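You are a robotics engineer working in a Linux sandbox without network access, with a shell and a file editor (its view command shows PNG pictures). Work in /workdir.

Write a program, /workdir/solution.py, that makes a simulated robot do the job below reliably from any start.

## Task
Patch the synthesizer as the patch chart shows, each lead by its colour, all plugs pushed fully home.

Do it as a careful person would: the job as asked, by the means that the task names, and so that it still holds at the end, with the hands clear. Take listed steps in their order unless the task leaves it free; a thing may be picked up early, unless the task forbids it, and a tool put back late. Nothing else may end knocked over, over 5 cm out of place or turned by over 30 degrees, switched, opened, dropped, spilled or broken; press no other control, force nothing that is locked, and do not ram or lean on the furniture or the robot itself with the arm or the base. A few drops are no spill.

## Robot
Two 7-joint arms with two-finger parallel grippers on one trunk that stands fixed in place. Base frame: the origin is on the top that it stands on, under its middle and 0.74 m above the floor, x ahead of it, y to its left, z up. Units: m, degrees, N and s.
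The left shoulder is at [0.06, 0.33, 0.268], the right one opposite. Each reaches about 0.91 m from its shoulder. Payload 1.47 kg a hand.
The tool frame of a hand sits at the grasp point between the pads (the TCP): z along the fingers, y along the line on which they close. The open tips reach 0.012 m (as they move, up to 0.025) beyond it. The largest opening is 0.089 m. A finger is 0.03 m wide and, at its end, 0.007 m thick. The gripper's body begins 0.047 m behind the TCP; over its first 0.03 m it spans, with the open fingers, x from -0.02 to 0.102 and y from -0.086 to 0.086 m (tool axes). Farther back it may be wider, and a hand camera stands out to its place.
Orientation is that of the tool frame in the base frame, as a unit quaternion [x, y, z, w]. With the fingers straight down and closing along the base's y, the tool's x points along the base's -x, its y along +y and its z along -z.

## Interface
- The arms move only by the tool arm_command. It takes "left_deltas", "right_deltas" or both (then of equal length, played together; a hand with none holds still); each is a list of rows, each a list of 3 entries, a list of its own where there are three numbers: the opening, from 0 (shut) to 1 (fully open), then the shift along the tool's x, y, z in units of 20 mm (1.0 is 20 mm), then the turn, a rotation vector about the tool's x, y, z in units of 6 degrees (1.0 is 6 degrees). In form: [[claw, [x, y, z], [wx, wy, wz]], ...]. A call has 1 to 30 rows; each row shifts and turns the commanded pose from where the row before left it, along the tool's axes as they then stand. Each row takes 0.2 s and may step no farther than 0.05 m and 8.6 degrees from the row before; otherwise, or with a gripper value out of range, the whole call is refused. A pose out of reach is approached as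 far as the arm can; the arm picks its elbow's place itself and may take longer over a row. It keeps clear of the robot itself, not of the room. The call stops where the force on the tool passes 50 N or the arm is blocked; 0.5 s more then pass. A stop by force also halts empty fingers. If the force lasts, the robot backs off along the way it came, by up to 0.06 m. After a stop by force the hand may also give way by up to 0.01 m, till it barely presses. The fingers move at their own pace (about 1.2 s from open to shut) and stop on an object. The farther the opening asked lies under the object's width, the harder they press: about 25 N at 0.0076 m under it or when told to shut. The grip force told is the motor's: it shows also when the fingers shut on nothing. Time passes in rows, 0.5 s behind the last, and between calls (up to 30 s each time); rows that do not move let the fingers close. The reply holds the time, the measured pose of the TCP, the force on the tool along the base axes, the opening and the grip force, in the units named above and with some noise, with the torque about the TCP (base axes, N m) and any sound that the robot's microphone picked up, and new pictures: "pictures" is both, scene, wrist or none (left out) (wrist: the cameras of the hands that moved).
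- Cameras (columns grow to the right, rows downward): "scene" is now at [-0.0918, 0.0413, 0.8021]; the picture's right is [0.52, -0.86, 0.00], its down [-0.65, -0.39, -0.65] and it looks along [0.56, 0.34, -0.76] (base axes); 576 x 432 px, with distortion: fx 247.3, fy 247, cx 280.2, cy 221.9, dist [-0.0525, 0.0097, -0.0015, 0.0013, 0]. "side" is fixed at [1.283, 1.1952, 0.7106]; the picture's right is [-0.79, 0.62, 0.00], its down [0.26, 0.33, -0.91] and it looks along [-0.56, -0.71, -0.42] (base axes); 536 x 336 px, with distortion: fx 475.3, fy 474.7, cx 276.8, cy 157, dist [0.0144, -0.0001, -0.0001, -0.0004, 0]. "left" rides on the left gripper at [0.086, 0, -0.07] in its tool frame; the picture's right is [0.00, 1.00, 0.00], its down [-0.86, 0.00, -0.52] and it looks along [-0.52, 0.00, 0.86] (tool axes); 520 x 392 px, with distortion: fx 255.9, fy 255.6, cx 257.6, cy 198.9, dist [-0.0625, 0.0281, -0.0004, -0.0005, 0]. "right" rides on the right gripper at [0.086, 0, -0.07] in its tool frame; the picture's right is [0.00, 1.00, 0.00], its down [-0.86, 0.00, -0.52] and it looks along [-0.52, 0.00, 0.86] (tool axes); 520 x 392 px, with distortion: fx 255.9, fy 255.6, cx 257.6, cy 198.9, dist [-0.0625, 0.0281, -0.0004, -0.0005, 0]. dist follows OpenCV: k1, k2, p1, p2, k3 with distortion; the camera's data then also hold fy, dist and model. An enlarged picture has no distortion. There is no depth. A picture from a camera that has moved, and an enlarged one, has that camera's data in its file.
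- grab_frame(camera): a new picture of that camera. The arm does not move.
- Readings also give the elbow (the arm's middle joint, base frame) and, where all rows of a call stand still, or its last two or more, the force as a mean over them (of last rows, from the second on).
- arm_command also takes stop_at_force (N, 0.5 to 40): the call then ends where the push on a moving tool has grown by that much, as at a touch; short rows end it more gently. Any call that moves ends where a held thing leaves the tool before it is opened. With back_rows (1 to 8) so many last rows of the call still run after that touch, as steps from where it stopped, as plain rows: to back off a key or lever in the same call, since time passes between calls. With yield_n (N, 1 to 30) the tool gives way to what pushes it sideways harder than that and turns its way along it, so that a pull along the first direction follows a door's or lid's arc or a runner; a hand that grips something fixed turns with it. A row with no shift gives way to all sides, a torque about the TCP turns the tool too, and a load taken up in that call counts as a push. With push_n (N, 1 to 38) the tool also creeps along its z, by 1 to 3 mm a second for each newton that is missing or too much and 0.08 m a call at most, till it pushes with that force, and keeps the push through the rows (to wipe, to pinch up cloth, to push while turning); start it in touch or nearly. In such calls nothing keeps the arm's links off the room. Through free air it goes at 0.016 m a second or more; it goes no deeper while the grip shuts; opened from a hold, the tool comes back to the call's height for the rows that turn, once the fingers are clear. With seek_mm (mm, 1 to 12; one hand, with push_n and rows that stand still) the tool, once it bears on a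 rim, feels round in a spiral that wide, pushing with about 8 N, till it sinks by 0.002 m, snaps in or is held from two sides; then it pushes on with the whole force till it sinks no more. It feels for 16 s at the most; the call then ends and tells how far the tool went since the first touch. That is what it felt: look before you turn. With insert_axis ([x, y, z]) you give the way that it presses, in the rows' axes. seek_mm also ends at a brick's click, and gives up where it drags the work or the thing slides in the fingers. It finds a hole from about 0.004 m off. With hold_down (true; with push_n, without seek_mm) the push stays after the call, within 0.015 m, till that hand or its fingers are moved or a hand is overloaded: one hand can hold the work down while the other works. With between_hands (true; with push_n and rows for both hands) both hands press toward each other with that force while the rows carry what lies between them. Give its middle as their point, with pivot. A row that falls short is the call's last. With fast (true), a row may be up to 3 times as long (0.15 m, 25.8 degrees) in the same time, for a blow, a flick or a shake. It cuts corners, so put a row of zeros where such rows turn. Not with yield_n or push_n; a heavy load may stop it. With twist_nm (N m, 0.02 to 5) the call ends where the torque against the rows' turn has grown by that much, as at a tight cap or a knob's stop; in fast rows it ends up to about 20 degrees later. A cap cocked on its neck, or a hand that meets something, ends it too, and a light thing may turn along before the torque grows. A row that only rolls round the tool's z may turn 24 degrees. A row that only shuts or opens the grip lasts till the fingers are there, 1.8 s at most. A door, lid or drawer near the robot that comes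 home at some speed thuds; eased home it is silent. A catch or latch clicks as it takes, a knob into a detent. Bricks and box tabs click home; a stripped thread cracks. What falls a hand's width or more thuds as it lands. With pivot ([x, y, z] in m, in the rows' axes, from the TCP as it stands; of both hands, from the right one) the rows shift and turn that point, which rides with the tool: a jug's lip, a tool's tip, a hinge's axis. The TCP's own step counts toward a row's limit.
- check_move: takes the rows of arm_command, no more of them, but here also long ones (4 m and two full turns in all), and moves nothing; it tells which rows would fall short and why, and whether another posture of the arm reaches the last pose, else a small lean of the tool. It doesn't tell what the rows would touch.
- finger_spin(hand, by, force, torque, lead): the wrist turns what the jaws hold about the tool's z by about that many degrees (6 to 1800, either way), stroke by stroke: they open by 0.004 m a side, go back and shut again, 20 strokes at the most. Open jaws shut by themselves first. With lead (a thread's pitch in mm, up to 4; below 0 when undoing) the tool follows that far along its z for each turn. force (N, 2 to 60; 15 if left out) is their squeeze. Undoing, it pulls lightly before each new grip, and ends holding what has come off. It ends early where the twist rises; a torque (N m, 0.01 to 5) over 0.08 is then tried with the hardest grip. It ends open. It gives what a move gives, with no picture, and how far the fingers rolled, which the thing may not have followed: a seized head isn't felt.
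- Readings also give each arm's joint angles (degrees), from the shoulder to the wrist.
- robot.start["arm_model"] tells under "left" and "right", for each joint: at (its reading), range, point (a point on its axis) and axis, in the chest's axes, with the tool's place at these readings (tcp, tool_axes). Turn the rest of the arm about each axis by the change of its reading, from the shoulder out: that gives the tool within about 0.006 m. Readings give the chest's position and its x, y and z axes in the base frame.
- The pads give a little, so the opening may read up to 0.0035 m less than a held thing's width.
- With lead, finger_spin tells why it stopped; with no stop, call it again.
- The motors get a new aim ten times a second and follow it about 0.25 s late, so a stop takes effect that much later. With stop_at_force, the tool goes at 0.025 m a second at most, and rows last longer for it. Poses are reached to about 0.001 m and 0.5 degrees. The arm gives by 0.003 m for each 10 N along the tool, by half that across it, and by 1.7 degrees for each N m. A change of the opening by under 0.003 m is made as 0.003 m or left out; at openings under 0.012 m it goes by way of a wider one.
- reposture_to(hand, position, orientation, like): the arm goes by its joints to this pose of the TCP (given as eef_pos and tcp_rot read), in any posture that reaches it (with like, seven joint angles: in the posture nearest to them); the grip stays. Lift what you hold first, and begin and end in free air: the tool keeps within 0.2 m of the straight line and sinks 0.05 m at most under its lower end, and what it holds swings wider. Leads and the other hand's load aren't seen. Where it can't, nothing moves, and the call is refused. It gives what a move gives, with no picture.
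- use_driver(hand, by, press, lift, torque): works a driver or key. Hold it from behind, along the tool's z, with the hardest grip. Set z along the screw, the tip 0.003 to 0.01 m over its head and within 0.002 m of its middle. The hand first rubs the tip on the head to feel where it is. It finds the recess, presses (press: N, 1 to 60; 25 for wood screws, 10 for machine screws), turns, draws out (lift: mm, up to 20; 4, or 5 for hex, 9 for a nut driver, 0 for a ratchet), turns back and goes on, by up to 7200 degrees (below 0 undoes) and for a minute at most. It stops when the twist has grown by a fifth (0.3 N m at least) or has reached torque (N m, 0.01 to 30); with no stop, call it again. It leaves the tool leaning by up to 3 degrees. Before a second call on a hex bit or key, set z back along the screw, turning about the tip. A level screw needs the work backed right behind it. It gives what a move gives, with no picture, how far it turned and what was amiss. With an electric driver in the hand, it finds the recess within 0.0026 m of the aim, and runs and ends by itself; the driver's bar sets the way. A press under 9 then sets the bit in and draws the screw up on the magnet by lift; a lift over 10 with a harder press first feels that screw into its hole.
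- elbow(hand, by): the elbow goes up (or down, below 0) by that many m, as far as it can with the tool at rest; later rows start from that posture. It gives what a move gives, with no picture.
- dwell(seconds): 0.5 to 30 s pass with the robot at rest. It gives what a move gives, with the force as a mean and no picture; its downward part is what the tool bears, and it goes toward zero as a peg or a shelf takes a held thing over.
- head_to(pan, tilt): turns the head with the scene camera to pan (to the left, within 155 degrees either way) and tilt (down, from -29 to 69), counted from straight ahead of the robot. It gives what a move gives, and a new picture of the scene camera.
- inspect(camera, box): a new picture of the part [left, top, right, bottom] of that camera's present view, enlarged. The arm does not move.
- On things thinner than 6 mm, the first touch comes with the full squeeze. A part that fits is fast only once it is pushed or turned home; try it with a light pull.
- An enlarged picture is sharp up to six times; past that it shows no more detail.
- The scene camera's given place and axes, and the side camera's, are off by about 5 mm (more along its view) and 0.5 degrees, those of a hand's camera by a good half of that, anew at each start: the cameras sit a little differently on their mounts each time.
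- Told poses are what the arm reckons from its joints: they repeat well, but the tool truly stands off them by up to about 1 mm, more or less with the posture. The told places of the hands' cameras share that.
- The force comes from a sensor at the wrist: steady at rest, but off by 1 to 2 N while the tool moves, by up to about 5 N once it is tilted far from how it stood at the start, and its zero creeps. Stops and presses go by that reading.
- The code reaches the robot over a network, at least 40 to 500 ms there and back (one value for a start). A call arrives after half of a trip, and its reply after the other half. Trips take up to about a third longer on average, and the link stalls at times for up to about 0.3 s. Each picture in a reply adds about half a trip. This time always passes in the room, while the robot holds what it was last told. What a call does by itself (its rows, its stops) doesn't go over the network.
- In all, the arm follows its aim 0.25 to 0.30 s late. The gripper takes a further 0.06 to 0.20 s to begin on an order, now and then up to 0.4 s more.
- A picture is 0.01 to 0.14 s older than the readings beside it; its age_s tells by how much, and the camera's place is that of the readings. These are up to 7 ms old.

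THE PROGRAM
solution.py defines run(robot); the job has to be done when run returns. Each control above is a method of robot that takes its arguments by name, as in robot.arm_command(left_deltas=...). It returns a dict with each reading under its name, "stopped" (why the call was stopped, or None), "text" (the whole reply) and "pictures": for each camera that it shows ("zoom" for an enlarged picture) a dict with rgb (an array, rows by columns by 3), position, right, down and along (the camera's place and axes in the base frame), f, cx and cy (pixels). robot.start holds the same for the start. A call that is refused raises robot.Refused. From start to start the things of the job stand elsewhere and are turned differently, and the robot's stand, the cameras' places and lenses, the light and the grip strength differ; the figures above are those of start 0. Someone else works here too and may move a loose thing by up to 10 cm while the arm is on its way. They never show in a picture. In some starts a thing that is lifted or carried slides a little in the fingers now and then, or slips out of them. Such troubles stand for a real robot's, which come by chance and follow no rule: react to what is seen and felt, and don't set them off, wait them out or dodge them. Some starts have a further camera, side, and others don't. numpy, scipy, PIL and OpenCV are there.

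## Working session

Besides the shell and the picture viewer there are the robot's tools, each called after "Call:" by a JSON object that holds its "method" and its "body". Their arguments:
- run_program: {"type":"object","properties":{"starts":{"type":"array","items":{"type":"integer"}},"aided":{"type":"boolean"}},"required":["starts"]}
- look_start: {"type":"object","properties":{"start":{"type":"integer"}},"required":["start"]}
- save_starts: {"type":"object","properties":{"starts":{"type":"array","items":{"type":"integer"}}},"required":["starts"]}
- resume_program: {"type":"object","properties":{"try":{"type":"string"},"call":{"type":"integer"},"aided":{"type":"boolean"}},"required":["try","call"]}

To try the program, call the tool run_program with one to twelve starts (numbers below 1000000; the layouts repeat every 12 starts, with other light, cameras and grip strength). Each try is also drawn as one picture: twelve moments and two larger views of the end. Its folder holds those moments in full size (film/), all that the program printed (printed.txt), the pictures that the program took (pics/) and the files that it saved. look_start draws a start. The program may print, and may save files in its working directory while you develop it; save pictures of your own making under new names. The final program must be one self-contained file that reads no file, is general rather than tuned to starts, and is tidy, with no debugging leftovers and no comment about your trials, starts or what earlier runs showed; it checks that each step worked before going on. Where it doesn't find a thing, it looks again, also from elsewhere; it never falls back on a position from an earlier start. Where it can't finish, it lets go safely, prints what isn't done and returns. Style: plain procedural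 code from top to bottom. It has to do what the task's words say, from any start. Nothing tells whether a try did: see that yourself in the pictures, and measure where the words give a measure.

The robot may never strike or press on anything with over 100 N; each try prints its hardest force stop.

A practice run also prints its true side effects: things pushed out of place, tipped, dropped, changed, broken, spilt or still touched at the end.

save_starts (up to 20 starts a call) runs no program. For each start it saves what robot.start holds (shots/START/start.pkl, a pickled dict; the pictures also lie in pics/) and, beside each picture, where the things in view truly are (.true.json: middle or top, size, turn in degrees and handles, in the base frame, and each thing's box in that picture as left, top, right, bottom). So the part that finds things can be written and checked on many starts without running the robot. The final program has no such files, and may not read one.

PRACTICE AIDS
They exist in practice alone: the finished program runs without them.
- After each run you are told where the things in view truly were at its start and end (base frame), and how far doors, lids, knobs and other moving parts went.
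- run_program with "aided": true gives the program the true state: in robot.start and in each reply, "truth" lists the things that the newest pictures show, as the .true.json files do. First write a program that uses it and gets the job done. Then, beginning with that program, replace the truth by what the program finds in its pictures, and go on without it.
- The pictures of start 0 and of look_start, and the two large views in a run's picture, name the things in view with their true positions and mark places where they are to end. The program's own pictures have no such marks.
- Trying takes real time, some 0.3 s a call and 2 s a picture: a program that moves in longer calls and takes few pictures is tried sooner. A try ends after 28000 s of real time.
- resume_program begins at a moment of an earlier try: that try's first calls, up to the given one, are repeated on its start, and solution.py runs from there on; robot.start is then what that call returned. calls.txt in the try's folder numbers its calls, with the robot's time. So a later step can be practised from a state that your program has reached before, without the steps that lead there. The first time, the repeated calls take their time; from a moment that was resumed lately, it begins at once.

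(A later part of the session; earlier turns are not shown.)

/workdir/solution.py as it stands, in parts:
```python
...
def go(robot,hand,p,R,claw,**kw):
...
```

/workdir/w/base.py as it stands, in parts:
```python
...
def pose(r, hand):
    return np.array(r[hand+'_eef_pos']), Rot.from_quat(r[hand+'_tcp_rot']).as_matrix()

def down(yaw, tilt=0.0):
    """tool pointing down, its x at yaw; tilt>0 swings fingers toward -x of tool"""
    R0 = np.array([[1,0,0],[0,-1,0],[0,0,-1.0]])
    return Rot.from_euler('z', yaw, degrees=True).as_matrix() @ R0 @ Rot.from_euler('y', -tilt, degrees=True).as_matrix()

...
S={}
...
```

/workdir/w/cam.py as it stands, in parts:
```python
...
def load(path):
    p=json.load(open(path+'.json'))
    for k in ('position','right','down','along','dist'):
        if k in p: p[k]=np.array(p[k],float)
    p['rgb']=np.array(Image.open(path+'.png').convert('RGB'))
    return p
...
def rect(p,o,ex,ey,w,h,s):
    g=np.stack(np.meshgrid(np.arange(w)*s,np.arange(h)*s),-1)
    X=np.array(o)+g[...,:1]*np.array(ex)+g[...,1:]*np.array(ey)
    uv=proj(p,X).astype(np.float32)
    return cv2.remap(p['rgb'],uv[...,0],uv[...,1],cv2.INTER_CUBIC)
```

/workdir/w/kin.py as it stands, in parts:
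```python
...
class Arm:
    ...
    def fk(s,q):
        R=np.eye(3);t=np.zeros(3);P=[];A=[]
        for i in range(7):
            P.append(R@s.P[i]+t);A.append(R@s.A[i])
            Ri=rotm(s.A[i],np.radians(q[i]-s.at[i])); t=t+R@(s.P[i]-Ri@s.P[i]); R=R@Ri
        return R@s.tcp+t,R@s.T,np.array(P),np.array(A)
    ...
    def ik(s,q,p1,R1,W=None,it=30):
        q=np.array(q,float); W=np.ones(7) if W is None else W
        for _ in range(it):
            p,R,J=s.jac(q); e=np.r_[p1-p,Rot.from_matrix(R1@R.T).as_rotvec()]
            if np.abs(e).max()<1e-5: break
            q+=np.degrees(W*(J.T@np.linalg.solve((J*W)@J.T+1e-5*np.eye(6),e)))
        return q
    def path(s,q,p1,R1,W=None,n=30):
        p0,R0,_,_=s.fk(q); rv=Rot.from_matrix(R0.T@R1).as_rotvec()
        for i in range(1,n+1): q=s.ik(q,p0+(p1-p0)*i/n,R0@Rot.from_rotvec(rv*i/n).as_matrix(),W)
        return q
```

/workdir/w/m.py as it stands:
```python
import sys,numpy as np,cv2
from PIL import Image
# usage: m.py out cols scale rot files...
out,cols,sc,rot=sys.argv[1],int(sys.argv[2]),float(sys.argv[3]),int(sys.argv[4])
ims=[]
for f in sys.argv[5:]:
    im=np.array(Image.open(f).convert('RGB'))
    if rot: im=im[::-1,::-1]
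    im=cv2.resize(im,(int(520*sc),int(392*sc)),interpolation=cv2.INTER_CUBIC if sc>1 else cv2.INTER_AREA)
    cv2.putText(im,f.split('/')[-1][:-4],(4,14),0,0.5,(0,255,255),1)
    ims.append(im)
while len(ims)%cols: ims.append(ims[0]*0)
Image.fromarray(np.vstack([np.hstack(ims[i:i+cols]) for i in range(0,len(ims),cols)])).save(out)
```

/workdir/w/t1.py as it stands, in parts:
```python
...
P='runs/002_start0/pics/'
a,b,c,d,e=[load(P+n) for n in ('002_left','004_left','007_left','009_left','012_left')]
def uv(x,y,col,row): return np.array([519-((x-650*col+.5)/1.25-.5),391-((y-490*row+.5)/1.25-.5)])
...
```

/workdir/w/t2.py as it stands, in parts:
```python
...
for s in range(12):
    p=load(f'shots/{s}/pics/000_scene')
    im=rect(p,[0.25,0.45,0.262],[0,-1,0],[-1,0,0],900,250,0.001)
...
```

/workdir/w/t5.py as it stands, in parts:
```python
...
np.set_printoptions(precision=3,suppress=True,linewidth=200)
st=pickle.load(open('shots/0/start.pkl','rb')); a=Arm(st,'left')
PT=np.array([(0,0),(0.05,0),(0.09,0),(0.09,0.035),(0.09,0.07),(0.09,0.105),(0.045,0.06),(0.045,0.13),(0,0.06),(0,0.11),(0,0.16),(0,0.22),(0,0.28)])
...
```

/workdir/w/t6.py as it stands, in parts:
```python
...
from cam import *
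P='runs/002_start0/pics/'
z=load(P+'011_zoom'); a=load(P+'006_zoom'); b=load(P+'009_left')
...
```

View /workdir/w/a.png

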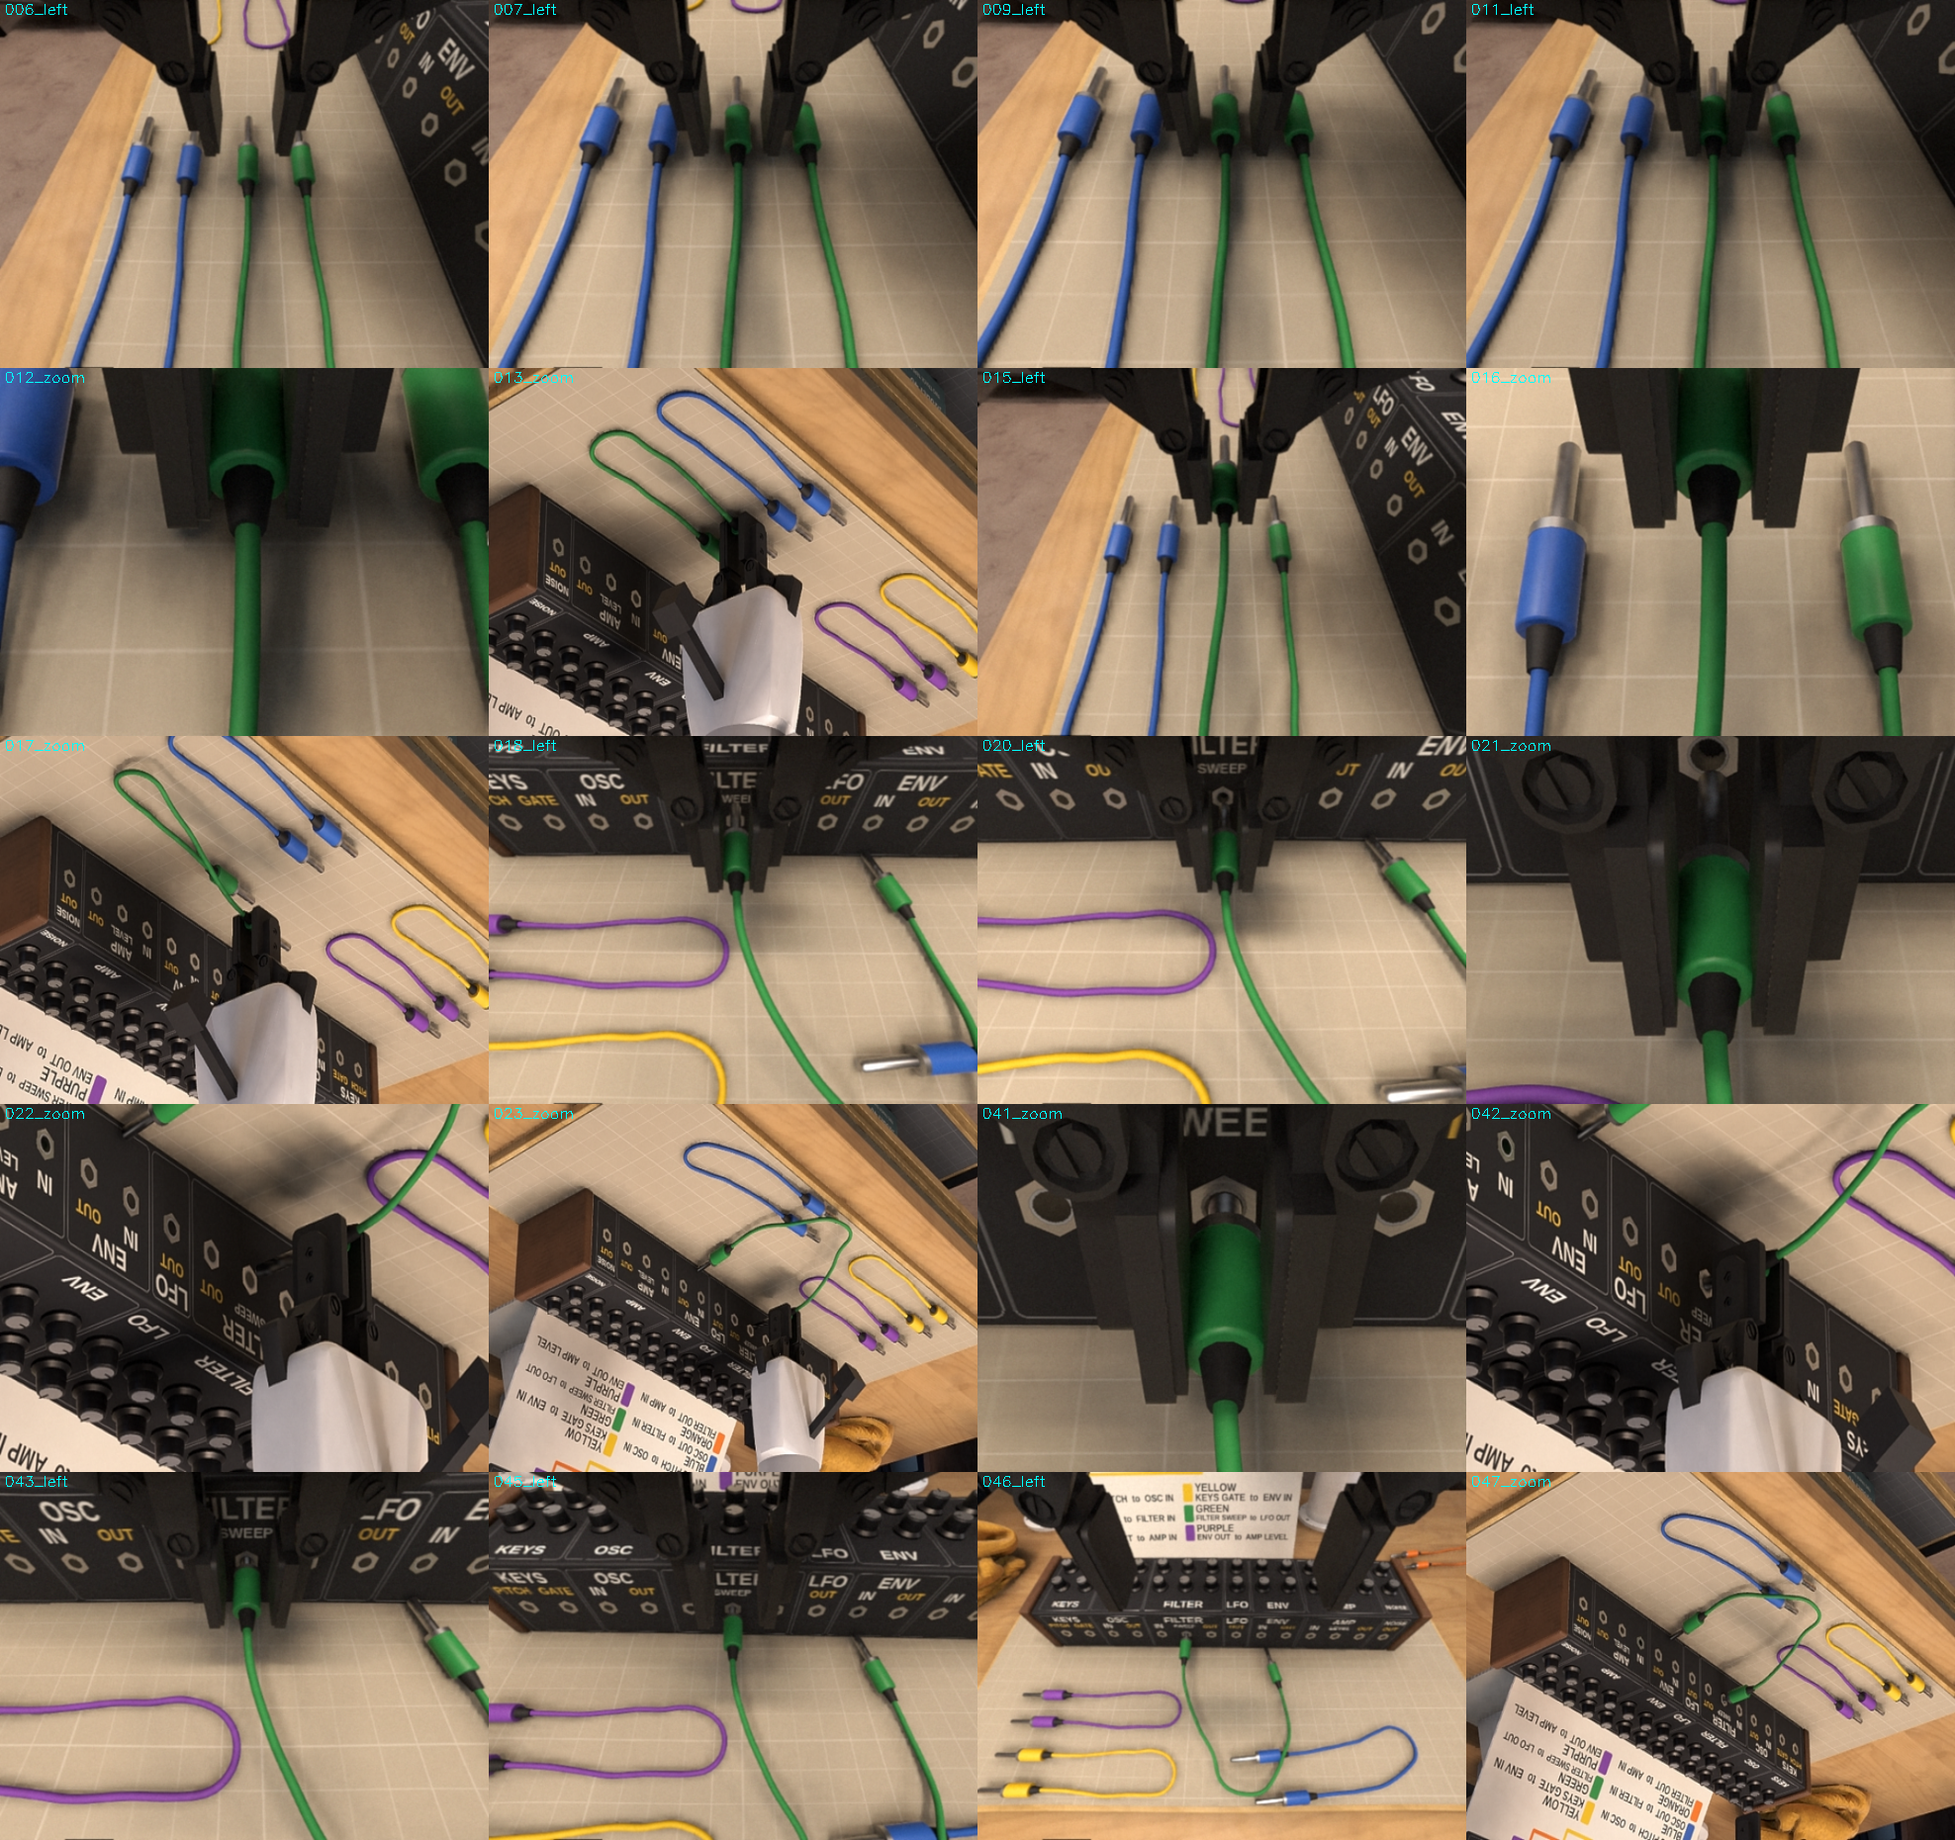

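```bash
cd /workdir; cat runs/003_start0/calls.txt | head -24 | tr '\n' ';'; sed -n '/^def swivel/,/^def run/p' solution.py | head -n -1 > w/exp.py
cat w/base.py > w/head.py; sed -n '3,$p' w/kin.py >> w/head.py; cat >> w/head.py <<'E'
def swivel(robot,a,hand,j1):
    r=S['r'];q=np.array(r[hand+'_joint angles']);p,R=pose(r,hand)
    pm,Rm,_,_=a.fk(q)
    W=np.array([0,1,1,1,1,1,1.])
    for t in np.linspace(q[0],j1,12)[1:]:
        q[0]=t;q=a.ik(q,pm,Rm,W)
    r=S['r']=robot.reposture_to(hand=hand,position=list(p),orientation=r[hand+'_tcp_rot'],like=list(q))
    print('swivel',q.round(1),r[hand+'_joint angles'],r['time'],r[hand+'_eef_pos'])
def side(robot,X,h=45):
    c=np.array([[-0.7858,0.6184,0.0],[0.2575,0.3272,-0.9092],[-0.5623,-0.7145,-0.4164]])@(np.array(X)-[1.283,1.1952,0.7106])
    u,v=276.8+475*c[0]/c[2],157+475*c[1]/c[2]
    robot.inspect(camera='side',box=[int(u-h*1.6),max(0,int(v-h)),int(u+h*1.6),int(v+h)])
def show(r,hand='left'):
    S['r']=r
    print(r['time'],r[hand+'_eef_pos'],r[hand+'_tcp_rot'],r[hand+'_contact_force'],r[hand+'_wrist_torque'],r[hand+'_grip_width'],r[hand+'_finger_force'],r['stopped'],[l for l in r['text'].split('\n') if not l.startswith(('left_','right_','chest','head','time','left joints','right joints'))],[k for k in r if not k.startswith(('left_','right_','chest','head'))])
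Z=[0,0,0]
E
cp w/head.py solution.py; cat >> solution.py <<'E'
def run(robot):
    S['r']=robot.start
    print(list(robot.start))
    t0=time.time()
    yaw=1.2; n=np.array([np.cos(np.radians(yaw)),np.sin(np.radians(yaw)),0])
    J=np.array([0.4515,0.0453,0.0465])
    show(robot.arm_command(left_deltas=[[0,[-0.25,0.04,-0.03],Z]]))
    show(robot.arm_command(left_deltas=[[0,Z,Z]]*3,push_n=18,seek_mm=3,insert_axis=[-1,0,0]))
    robot.inspect(camera='left',box=[170,200,346,332])
    side(robot,J,25)
    show(robot.arm_command(left_deltas=[[0,Z,Z]]*10,push_n=30,insert_axis=[-1,0,0]))
    robot.inspect(camera='left',box=[170,200,346,332])
    side(robot,J,25)
    show(robot.arm_command(left_deltas=[[0.25,Z,Z]]))
    show(robot.arm_command(left_deltas=[[0.25,[0.3,0,-1.5],Z]]))
    robot.inspect(camera='left',box=[170,160,346,292])
    side(robot,J,25)
    print(time.time()-t0)
E
```

```text
1 1.3 s reposture_to;2 4.4 s arm_command;3 7.5 s arm_command;4 8.5 s reposture_to;5 11.6 s arm_command;6 12.7 s arm_command;7 14.7 s arm_command;8 15.8 s arm_command;9 17.3 s arm_command;10 17.6 s inspect;11 17.9 s inspect;12 19.2 s arm_command;13 19.5 s inspect;14 19.8 s inspect;15 23.0 s arm_command;16 24.3 s arm_command;17 24.6 s inspect;18 24.9 s inspect;19 25.3 s inspect;20 26.7 s arm_command;21 28.0 s arm_command;22 29.4 s arm_command;23 30.7 s arm_command;24 32.1 s arm_command;
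```

Call:
{"method": "resume_program", "body": {"try": "003_start0", "call": 17, "aided": true}}

```text
start 0: the program ran to its end; ended at 37 s after 11 calls; force stops 0; side effects: none; picture: runs/004_start0/film.png
truly, at the start (base frame, m): red patch lead middle [0.441, 0.655, 0.003]; red patch plug middle [0.497, 0.558, 0.007], turned -8.0 degrees; red patch plug middle [0.464, 0.545, 0.007], turned -150.0 degrees; yellow patch lead middle [0.617, -0.027, 0.015]; yellow patch plug middle [0.638, -0.137, 0.019], turned -7.0 degrees; yellow patch plug middle [0.602, -0.138, 0.019], turned -167.0 degrees; blue patch lead middle [0.612, 0.293, 0.015]; blue patch plug middle [0.632, 0.183, 0.019], turned -14.0 degrees; blue patch plug middle [0.596, 0.182, 0.019], turned -145.0 degrees; green patch lead middle [0.536, 0.292, 0.015]; green patch plug middle [0.557, 0.181, 0.019], turned -13.0 degrees; green patch plug middle [0.521, 0.18, 0.019], turned -160.0 degrees; orange patch lead middle [0.2, 0.58, 0.003]; orange patch plug middle [0.239, 0.475, 0.007], turned 2.0 degrees; orange patch plug middle [0.204, 0.468, 0.007], turned -157.0 degrees; purple patch lead middle [0.542, -0.028, 0.015]
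truly, at the end (base frame, m): red patch lead middle [0.441, 0.655, 0.003]; red patch plug middle [0.497, 0.558, 0.007], turned -8.0 degrees; red patch plug middle [0.464, 0.545, 0.007], turned -150.0 degrees; yellow patch lead middle [0.617, -0.027, 0.015]; yellow patch plug middle [0.636, -0.138, 0.019], turned -171.0 degrees; yellow patch plug middle [0.6, -0.139, 0.019], turned -174.0 degrees; blue patch lead middle [0.593, 0.25, 0.015]; blue patch plug middle [0.643, 0.157, 0.019], turned -166.0 degrees; blue patch plug middle [0.589, 0.128, 0.019], turned 6.0 degrees; green patch lead middle [0.563, 0.107, 0.031]; green patch plug middle [0.444, 0.043, 0.048], turned -87.0 degrees; green patch plug middle [0.469, 0.168, 0.019], turned -88.0 degrees; orange patch lead middle [0.2, 0.58, 0.003]; orange patch plug middle [0.239, 0.475, 0.007], turned 2.0 degrees; orange patch plug middle [0.204, 0.468, 0.007], turned -157.0 degrees; purple patch lead middle [0.541, -0.029, 0.015]
['stopped', 'text', 'time', 'left_eef_pos', 'left_tcp_rot', 'left_contact_force', 'left_wrist_torque', 'left_grip_width', 'left_finger_force', 'left_joint angles', 'left_elbow', 'right_eef_pos', 'right_tcp_rot', 'right_contact_force', 'right_wrist_torque', 'right_grip_width', 'right_finger_force', 'right_joint angles', 'right_elbow', 'chest position', 'chest axes', 'head pan, tilt', '2.89 times; it has an f, cx and cy of its own', 'truth', 'pictures', 'arm_model']
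25.6 [0.5027, 0.0453, 0.0676] [1.0, 0.01, 0.001, -0.001] [0.4, 0.2, 0.0] [-0.03, 0.04, 0.02] 0.0141 25.2 None [] ['stopped', 'text', 'time', "left joints allow a turn about the tool's z of", 'truth', 'pictures']
29.7 [0.4833, 0.0447, 0.069] [1.0, 0.012, 0.021, 0.003] [1.0, -0.2, -0.8] [-0.04, 0.09, 0.01] 0.0141 25.0 stopped in row 3 (left hand): it sank and bears again, or is held from two sides; the commanded pose is now the measured one ['the left tool went since the first touch: [-0.0068, -0.0003, 0.0007]', 'stopped in row 3 (left hand): it sank and bears again, or is held from two sides; the commanded pose is now the measured one'] ['stopped', 'text', 'time', "left joints allow a turn about the tool's z of", 'the left tool went since the first touch', 'stopped in row 3 (left hand)', 'truth', 'pictures']
33.0 [0.4582, 0.0436, 0.0691] [0.999, 0.008, 0.033, 0.007] [18.5, -3.8, -7.3] [-0.07, -0.32, -0.4] 0.0144 25.5 None [] ['stopped', 'text', 'time', "left joints allow a turn about the tool's z of", 'truth', 'pictures']
35.2 [0.4582, 0.0435, 0.0689] [0.999, 0.008, 0.032, 0.007] [0.1, 0.0, -0.3] [0.01, 0.02, 0.0] 0.0227 0.0 None [] ['stopped', 'text', 'time', "left joints allow a turn about the tool's z of", 'truth', 'pictures']
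36.1 [0.4524, 0.045, 0.0982] [1.0, 0.012, 0.022, 0.003] [-0.1, -0.1, -0.5] [0.03, -0.02, -0.01] 0.0227 0.1 None [] ['stopped', 'text', 'time', "left joints allow a turn about the tool's z of", 'truth', 'pictures']
30.015308618545532
```

```bash
cd /workdir; p=runs/004_start0; ls $p/pics | grep png | tr '\n' ' '; python3 w/m.py w/a.png 4 0.95 1 runs/003_start0/pics/021_zoom.png runs/003_start0/pics/022_zoom.png $(ls $p/pics/*zoom.png | sort | tail -n 6)
```

```text
022_zoom.png 026_zoom.png 027_zoom.png 029_zoom.png 030_zoom.png 034_zoom.png 035_zoom.png 
```

View /workdir/w/a.png

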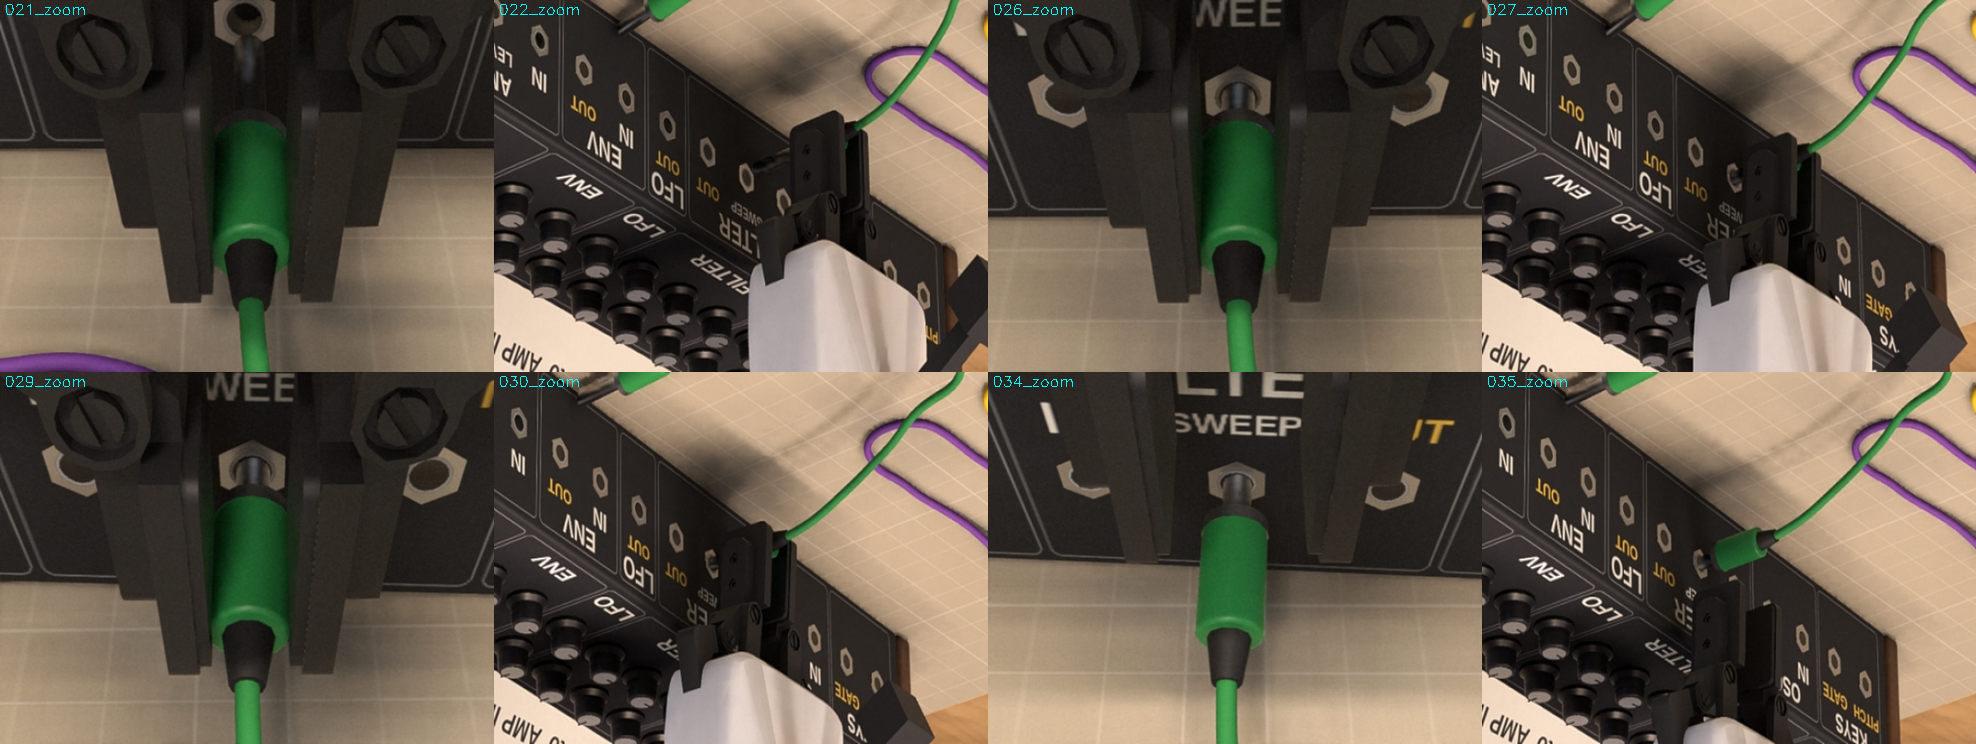

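```bash
cd /workdir; cat > w/t7.py <<'E'
import sys; sys.path.insert(0,'w')
from cam import *; from kin import *; from base import down
np.set_printoptions(precision=3,suppress=True,linewidth=200)
P='runs/002_start0/pics/'
ims=[]
for p in (load(P+'012_left'),load(P+'002_left'),load('shots/0/pics/000_left'),load(P+'000_scene')):
    im=rect(p,[0.31,0.1,0.082],[0,1,0],[1,0,0],900,500,0.001/3)
    for y in range(0,900,60): cv2.line(im,(y,0),(y,700),(0,255,255),1); cv2.putText(im,'%d'%(100+y/3),(y,12),0,0.4,(0,255,255))
    for y in range(30,500,60): cv2.line(im,(0,y),(1000,y),(0,255,255),1); cv2.putText(im,'%d'%(310+y/3),(0,y),0,0.4,(0,255,255))
    ims.append(im)
Image.fromarray(np.vstack([np.hstack(ims[i:i+2]) for i in (0,2)])).save('w/a.png')
st=pickle.load(open('shots/0/start.pkl','rb')); a=Arm(st,'right'); q=np.array(st['right_joint angles'])
print(a.path(q,np.array([0.45,-0.35,0.25]),down(-100)))
for j1 in (20,45):
  q=np.array(st['right_joint angles']); p,R,_,_=a.fk(q)
  for t in np.linspace(q[0],j1,8): q[0]=t; q=a.ik(q,p,R,np.array([0,1,1,1,1,1,1.]))
  print(q)
  for pp,RR in (([0.5,-0.4,0.25],down(-90)),([0.45,-0.25,0.25],down(0)),([0.32,-0.05,0.2],down(90,-35)),([0.32,0.045,0.08],down(90,-35)),([0.32,0.28,0.08],down(90,-35))):
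    q=a.path(q,np.array(pp),RR); print(pp,q,a.fk(q)[2][4])
print(down(90,-35))
E
python3 w/t7.py
```

```text
[ 14.166 -16.574 -15.512 129.709  -4.776  66.362 101.194]
[ 20.      8.887 -41.637 117.137   6.78   56.44  154.755]
[0.5, -0.4, 0.25] [ 27.015  -6.492 -34.6   119.175  -4.021  66.226  84.216] [ 0.424 -0.392  0.497]
[0.45, -0.25, 0.25] [ 43.631 -16.68  -29.079 128.221  -8.735  66.693  19.07 ] [ 0.378 -0.275  0.497]
[0.32, -0.05, 0.2] [ 82.721 -40.145 -48.518 158.866  -2.664  27.829 -51.862] [ 0.26  -0.23   0.375]
[0.32, 0.045, 0.08] [ 150.624  -27.448 -102.86   152.331   12.876   -3.468  -62.695] [ 0.252 -0.125  0.262]
[0.32, 0.28, 0.08] [ 221.215  -37.204 -152.927  109.894   13.476    5.343  -44.144] [0.267 0.094 0.251]
[ 45.     17.663 -69.79  116.595  19.181  58.65  145.665]
[0.5, -0.4, 0.25] [ 59.218 -12.816 -63.682 118.918 -12.441  67.329  90.982] [ 0.424 -0.401  0.497]
[0.45, -0.25, 0.25] [ 77.905 -29.187 -56.753 127.148 -25.439  71.692  33.312] [ 0.386 -0.292  0.497]
[0.32, -0.05, 0.2] [ 99.939 -60.427 -67.534 155.887 -45.325  38.076 -21.044] [ 0.293 -0.25   0.362]
[0.32, 0.045, 0.08] [ 148.548  -34.188 -113.16   147.63   -55.949    0.22    -7.712] [ 0.31  -0.158  0.239]
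[0.32, 0.28, 0.08] [ 200.966  -47.899 -135.018  106.265  -49.32    11.262    3.475] [0.325 0.076 0.239]
[[ 0.     1.     0.   ]
 [ 0.819 -0.     0.574]
 [ 0.574  0.    -0.819]]
```

View /workdir/w/a.png

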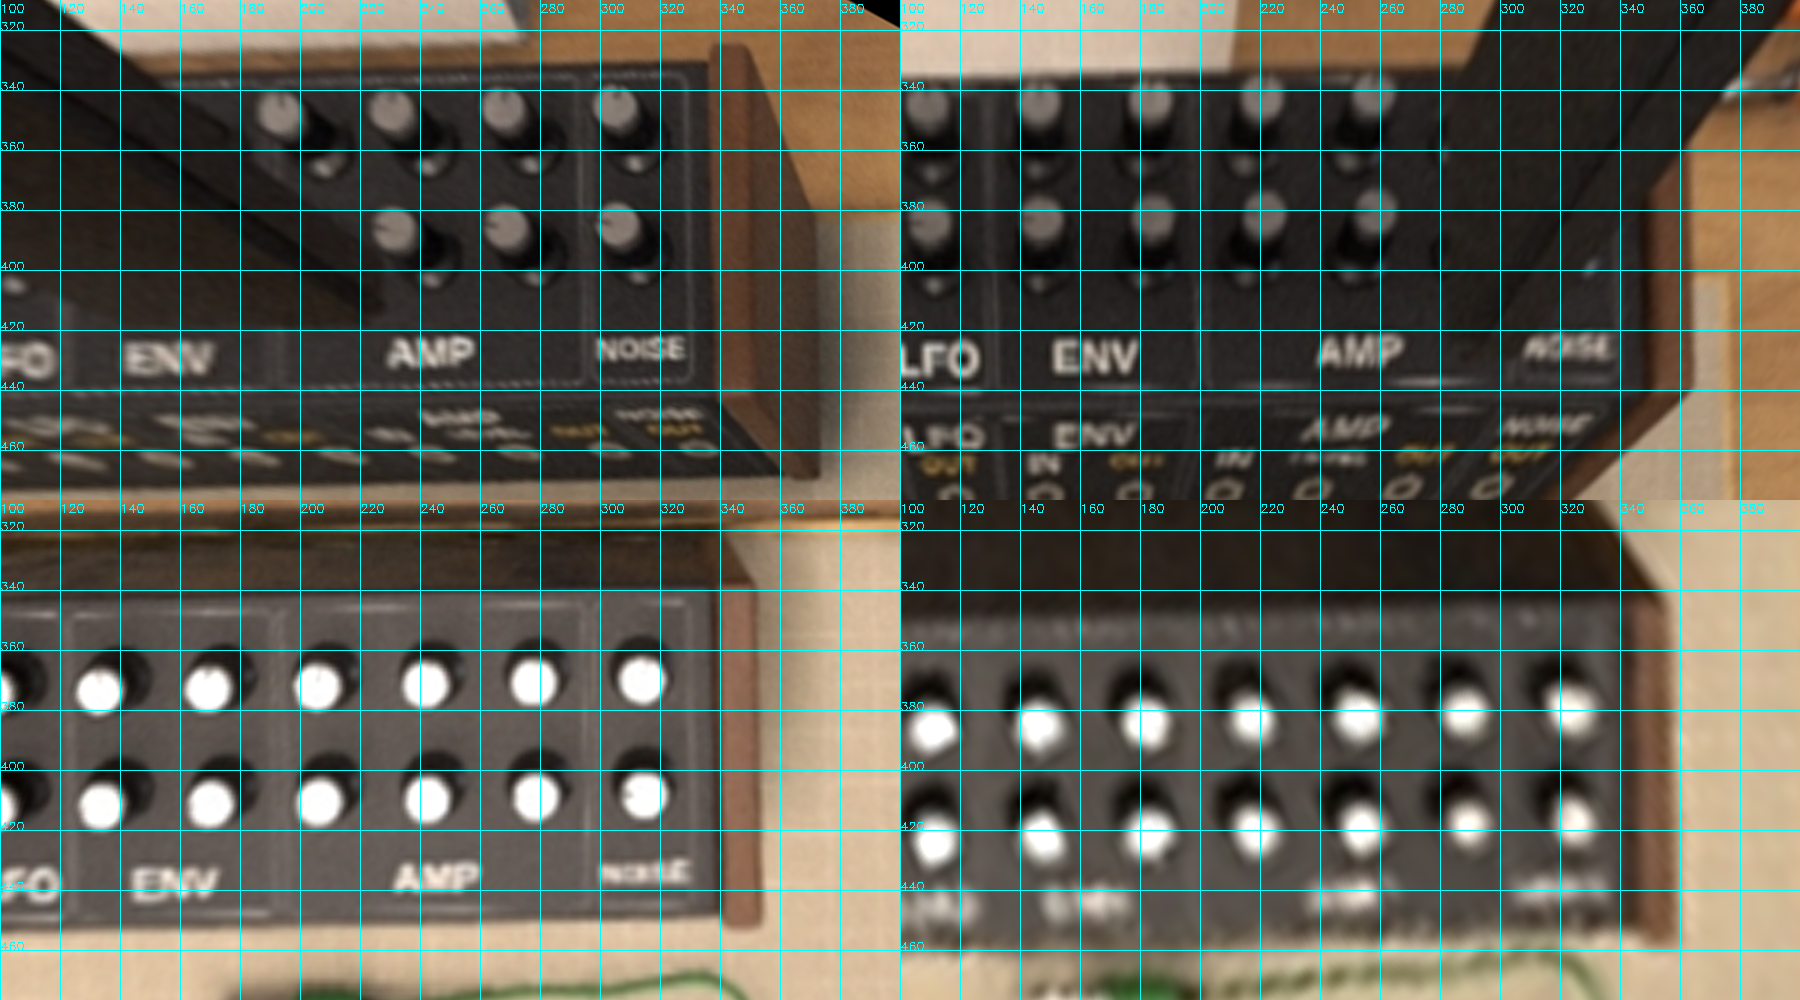

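```bash
cd /workdir; cat >> w/head.py <<'E'
def jgo(robot,a,hand,p,R,j1,dry=False):
    r=S['r'];q=np.array(r[hand+'_joint angles']);p0,R0,_,_=a.fk(q)
    W=np.array([0,1,1,1,1,1,1.]);rv=Rot.from_matrix(R0.T@R).as_rotvec();q0=q[0]
    for t in np.linspace(0,1,30)[1:]:
        q[0]=q0+(j1-q0)*t;q=a.ik(q,p0+(np.array(p)-p0)*t,R0@Rot.from_rotvec(rv*t).as_matrix(),W)
    if dry: S['r']={hand+'_joint angles':q}; print(q.round(1)); return
    r=S['r']=robot.reposture_to(hand=hand,position=[float(v) for v in p],orientation=list(Rot.from_matrix(R).as_quat()),like=list(q))
    print('jgo',q.round(1),r[hand+'_joint angles'],r['time'],r[hand+'_eef_pos'],r['stopped'])
E
cat > w/t8.py <<'E'
exec(open('w/head.py').read())
st=pickle.load(open('shots/0/start.pkl','rb')); a=Arm(st,'right'); S['r']=st
for pp,RR,j in (([0.5,-0.4,0.25],down(-90),30),([0.45,-0.25,0.25],down(0),40),([0.32,-0.05,0.25],down(90,-35),55),([0.32,0.04,0.15],down(90,-35),55),([0.32,0.04,0.08],down(90,-35),55),([0.32,0.28,0.08],down(90,-35),55)):
    jgo(None,a,'right',pp,RR,j,True)
E
python3 w/t8.py
cp w/head.py solution.py; cat >> solution.py <<'E'
def run(robot):
    S['r']=robot.start
    t0=time.time()
    a=Arm(robot.start,'right')
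    yaw=1.2; n=np.array([np.cos(np.radians(yaw)),np.sin(np.radians(yaw)),0])
    J=np.array([0.4515,0.0453,0.0465])
    show(robot.arm_command(right_deltas=[[0,Z,Z]]),'right')
    for pp,RR,j in (([0.5,-0.4,0.25],down(-90),30),([0.45,-0.25,0.25],down(0),40),([0.32,-0.05,0.25],down(90,-35),55),([0.315,0.035,0.15],down(91,-35),55)):
        jgo(robot,a,'right',pp,RR,j)
    go(robot,'right',[0.315,0.035,0.08],down(91,-35),0,pictures='both')
    show(go(robot,'right',[0.345,0.035,0.08],down(91,-35),0,stop_at_force=4,step=0.003,pictures='both'),'right')
    side(robot,[0.33,0.035,0.1],50)
    show(robot.arm_command(left_deltas=[[0,[-0.25,0.05,-0.02],Z]]))
    for i in range(20):
        r=robot.arm_command(left_deltas=[[0,[-0.4 if i<2 else -0.1,0,0],Z]]);show(r); print('     R',r['right_eef_pos'],r['right_contact_force'])
        if r['left_contact_force'][0]>40: break
    robot.inspect(camera='left',box=[170,200,346,332])
    side(robot,J,25)
    show(robot.arm_command(left_deltas=[[0.25,Z,Z]]))
    show(robot.arm_command(left_deltas=[[0.25,[0.6,0,-1.5],Z]]))
    robot.inspect(camera='left',box=[170,160,346,292])
    side(robot,J,25)
    print(time.time()-t0)
E
```

```text
[ 30.   -6.7 -37.4 119.2  -4.5  66.3  84.6]
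[ 40.  -16.2 -25.8 128.3  -7.6  66.5  18.1]
[ 55.  -34.5 -18.4 152.8  26.2  40.8 -69.4]
[ 55.   -7.2  -3.4 146.9  61.7  23.4 -92.8]
[  55.     5.    -1.9  144.    85.5   20.3 -116.6]
[ 55.   34.7  14.1 107.2  42.7   9.4 -66.1]
```

Call:
{"method": "resume_program", "body": {"try": "003_start0", "call": 17, "aided": true}}

```text
start 0: the program ran to its end; ended at 63 s after 35 calls; force stops 0; side effects: synth case is still touched; picture: runs/005_start0/film.png
truly, at the start (base frame, m): red patch lead middle [0.441, 0.655, 0.003]; red patch plug middle [0.497, 0.558, 0.007], turned -8.0 degrees; red patch plug middle [0.464, 0.545, 0.007], turned -150.0 degrees; yellow patch lead middle [0.617, -0.027, 0.015]; yellow patch plug middle [0.638, -0.137, 0.019], turned -7.0 degrees; yellow patch plug middle [0.602, -0.138, 0.019], turned -167.0 degrees; blue patch lead middle [0.612, 0.293, 0.015]; blue patch plug middle [0.632, 0.183, 0.019], turned -14.0 degrees; blue patch plug middle [0.596, 0.182, 0.019], turned -145.0 degrees; green patch lead middle [0.536, 0.292, 0.015]; green patch plug middle [0.557, 0.181, 0.019], turned -13.0 degrees; green patch plug middle [0.521, 0.18, 0.019], turned -160.0 degrees; orange patch lead middle [0.2, 0.58, 0.003]; orange patch plug middle [0.239, 0.475, 0.007], turned 2.0 degrees; orange patch plug middle [0.204, 0.468, 0.007], turned -157.0 degrees; purple patch lead middle [0.542, -0.028, 0.015]
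truly, at the end (base frame, m): red patch lead middle [0.441, 0.655, 0.003]; red patch plug middle [0.497, 0.558, 0.007], turned -8.0 degrees; red patch plug middle [0.464, 0.545, 0.007], turned -150.0 degrees; yellow patch lead middle [0.617, -0.027, 0.015]; yellow patch plug middle [0.638, -0.137, 0.019], turned -164.0 degrees; yellow patch plug middle [0.602, -0.138, 0.019], turned -172.0 degrees; blue patch lead middle [0.597, 0.259, 0.015]; blue patch plug middle [0.639, 0.164, 0.019], turned -171.0 degrees; blue patch plug middle [0.596, 0.137, 0.019], turned 7.0 degrees; green patch lead middle [0.57, 0.114, 0.03]; green patch plug middle [0.453, 0.046, 0.048], turned -98.0 degrees; green patch plug middle [0.477, 0.165, 0.019], turned -79.0 degrees; orange patch lead middle [0.2, 0.58, 0.003]; orange patch plug middle [0.239, 0.475, 0.007], turned 2.0 degrees; orange patch plug middle [0.204, 0.468, 0.007], turned -157.0 degrees; purple patch lead middle [0.542, -0.028, 0.015]
-8.7] [-0.11, -0.54, -0.1] 0.0141 24.9 None [] ['stopped', 'text', 'time', "left joints allow a turn about the tool's z of", 'truth', 'pictures']
     R [0.3218, 0.0349, 0.0804] [-7.1, -0.8, 1.7]
53.4 [0.4765, 0.0451, 0.0691] [1.0, 0.013, 0.018, 0.005] [27.2, -5.0, -9.2] [-0.11, -0.61, -0.12] 0.0141 25.1 None [] ['stopped', 'text', 'time', "left joints allow a turn about the tool's z of", 'truth', 'pictures']
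     R [0.3204, 0.0351, 0.0803] [-8.9, -1.1, 2.3]
54.3 [0.4754, 0.0453, 0.0694] [1.0, 0.014, 0.02, 0.005] [29.4, -5.3, -10.5] [-0.12, -0.64, -0.13] 0.0141 25.0 None [] ['stopped', 'text', 'time', "left joints allow a turn about the tool's z of", 'truth', 'pictures']
     R [0.32, 0.0351, 0.0803] [-9.9, -0.9, 2.6]
55.3 [0.4747, 0.045, 0.0696] [1.0, 0.014, 0.021, 0.005] [30.6, -4.7, -9.7] [-0.1, -0.67, -0.16] 0.0141 24.4 None [] ['stopped', 'text', 'time', "left joints allow a turn about the tool's z of", 'truth', 'pictures']
     R [0.3199, 0.0352, 0.0803] [-9.8, -1.0, 2.7]
56.2 [0.4726, 0.0451, 0.0701] [1.0, 0.015, 0.021, 0.006] [30.5, -4.8, -9.5] [-0.09, -0.67, -0.14] 0.0141 24.3 None [] ['stopped', 'text', 'time', "left joints allow a turn about the tool's z of", 'truth', 'pictures']
     R [0.3196, 0.0354, 0.0801] [-10.5, -1.0, 3.1]
57.1 [0.4705, 0.0452, 0.0702] [1.0, 0.015, 0.022, 0.006] [31.2, -5.1, -9.6] [-0.09, -0.72, -0.17] 0.0141 24.9 None [] ['stopped', 'text', 'time', "left joints allow a turn about the tool's z of", 'truth', 'pictures']
     R [0.3191, 0.0355, 0.08] [-11.4, -1.4, 3.1]
58.1 [0.4691, 0.0451, 0.0704] [1.0, 0.015, 0.022, 0.006] [31.9, -5.0, -9.5] [-0.14, -0.7, -0.18] 0.0141 25.3 None [] ['stopped', 'text', 'time', "left joints allow a turn about the tool's z of", 'truth', 'pictures']
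     R [0.3189, 0.0354, 0.0801] [-11.7, -1.4, 3.3]
59.0 [0.4621, 0.045, 0.07] [1.0, 0.013, 0.012, 0.004] [20.5, -1.5, -3.2] [-0.06, -0.43, -0.11] 0.0141 25.0 None [] ['stopped', 'text', 'time', "left joints allow a turn about the tool's z of", 'truth', 'pictures']
     R [0.3187, 0.0354, 0.0801] [-11.6, -1.6, 3.0]
60.7 [0.4617, 0.0412, 0.0698] [1.0, 0.012, 0.007, 0.003] [24.0, -9.2, -6.8] [0.05, 0.18, -0.14] 0.0208 0.1 None [] ['stopped', 'text', 'time', "left joints allow a turn about the tool's z of", 'truth', 'pictures']
61.8 [0.4626, 0.0443, 0.0977] [1.0, 0.011, 0.002, 0.0] [0.0, 0.1, 0.1] [-0.01, -0.01, 0.0] 0.0227 0.1 None [] ['stopped', 'text', 'time', "left joints allow a turn about the tool's z of", 'truth', 'pictures']
90.06483817100525
```

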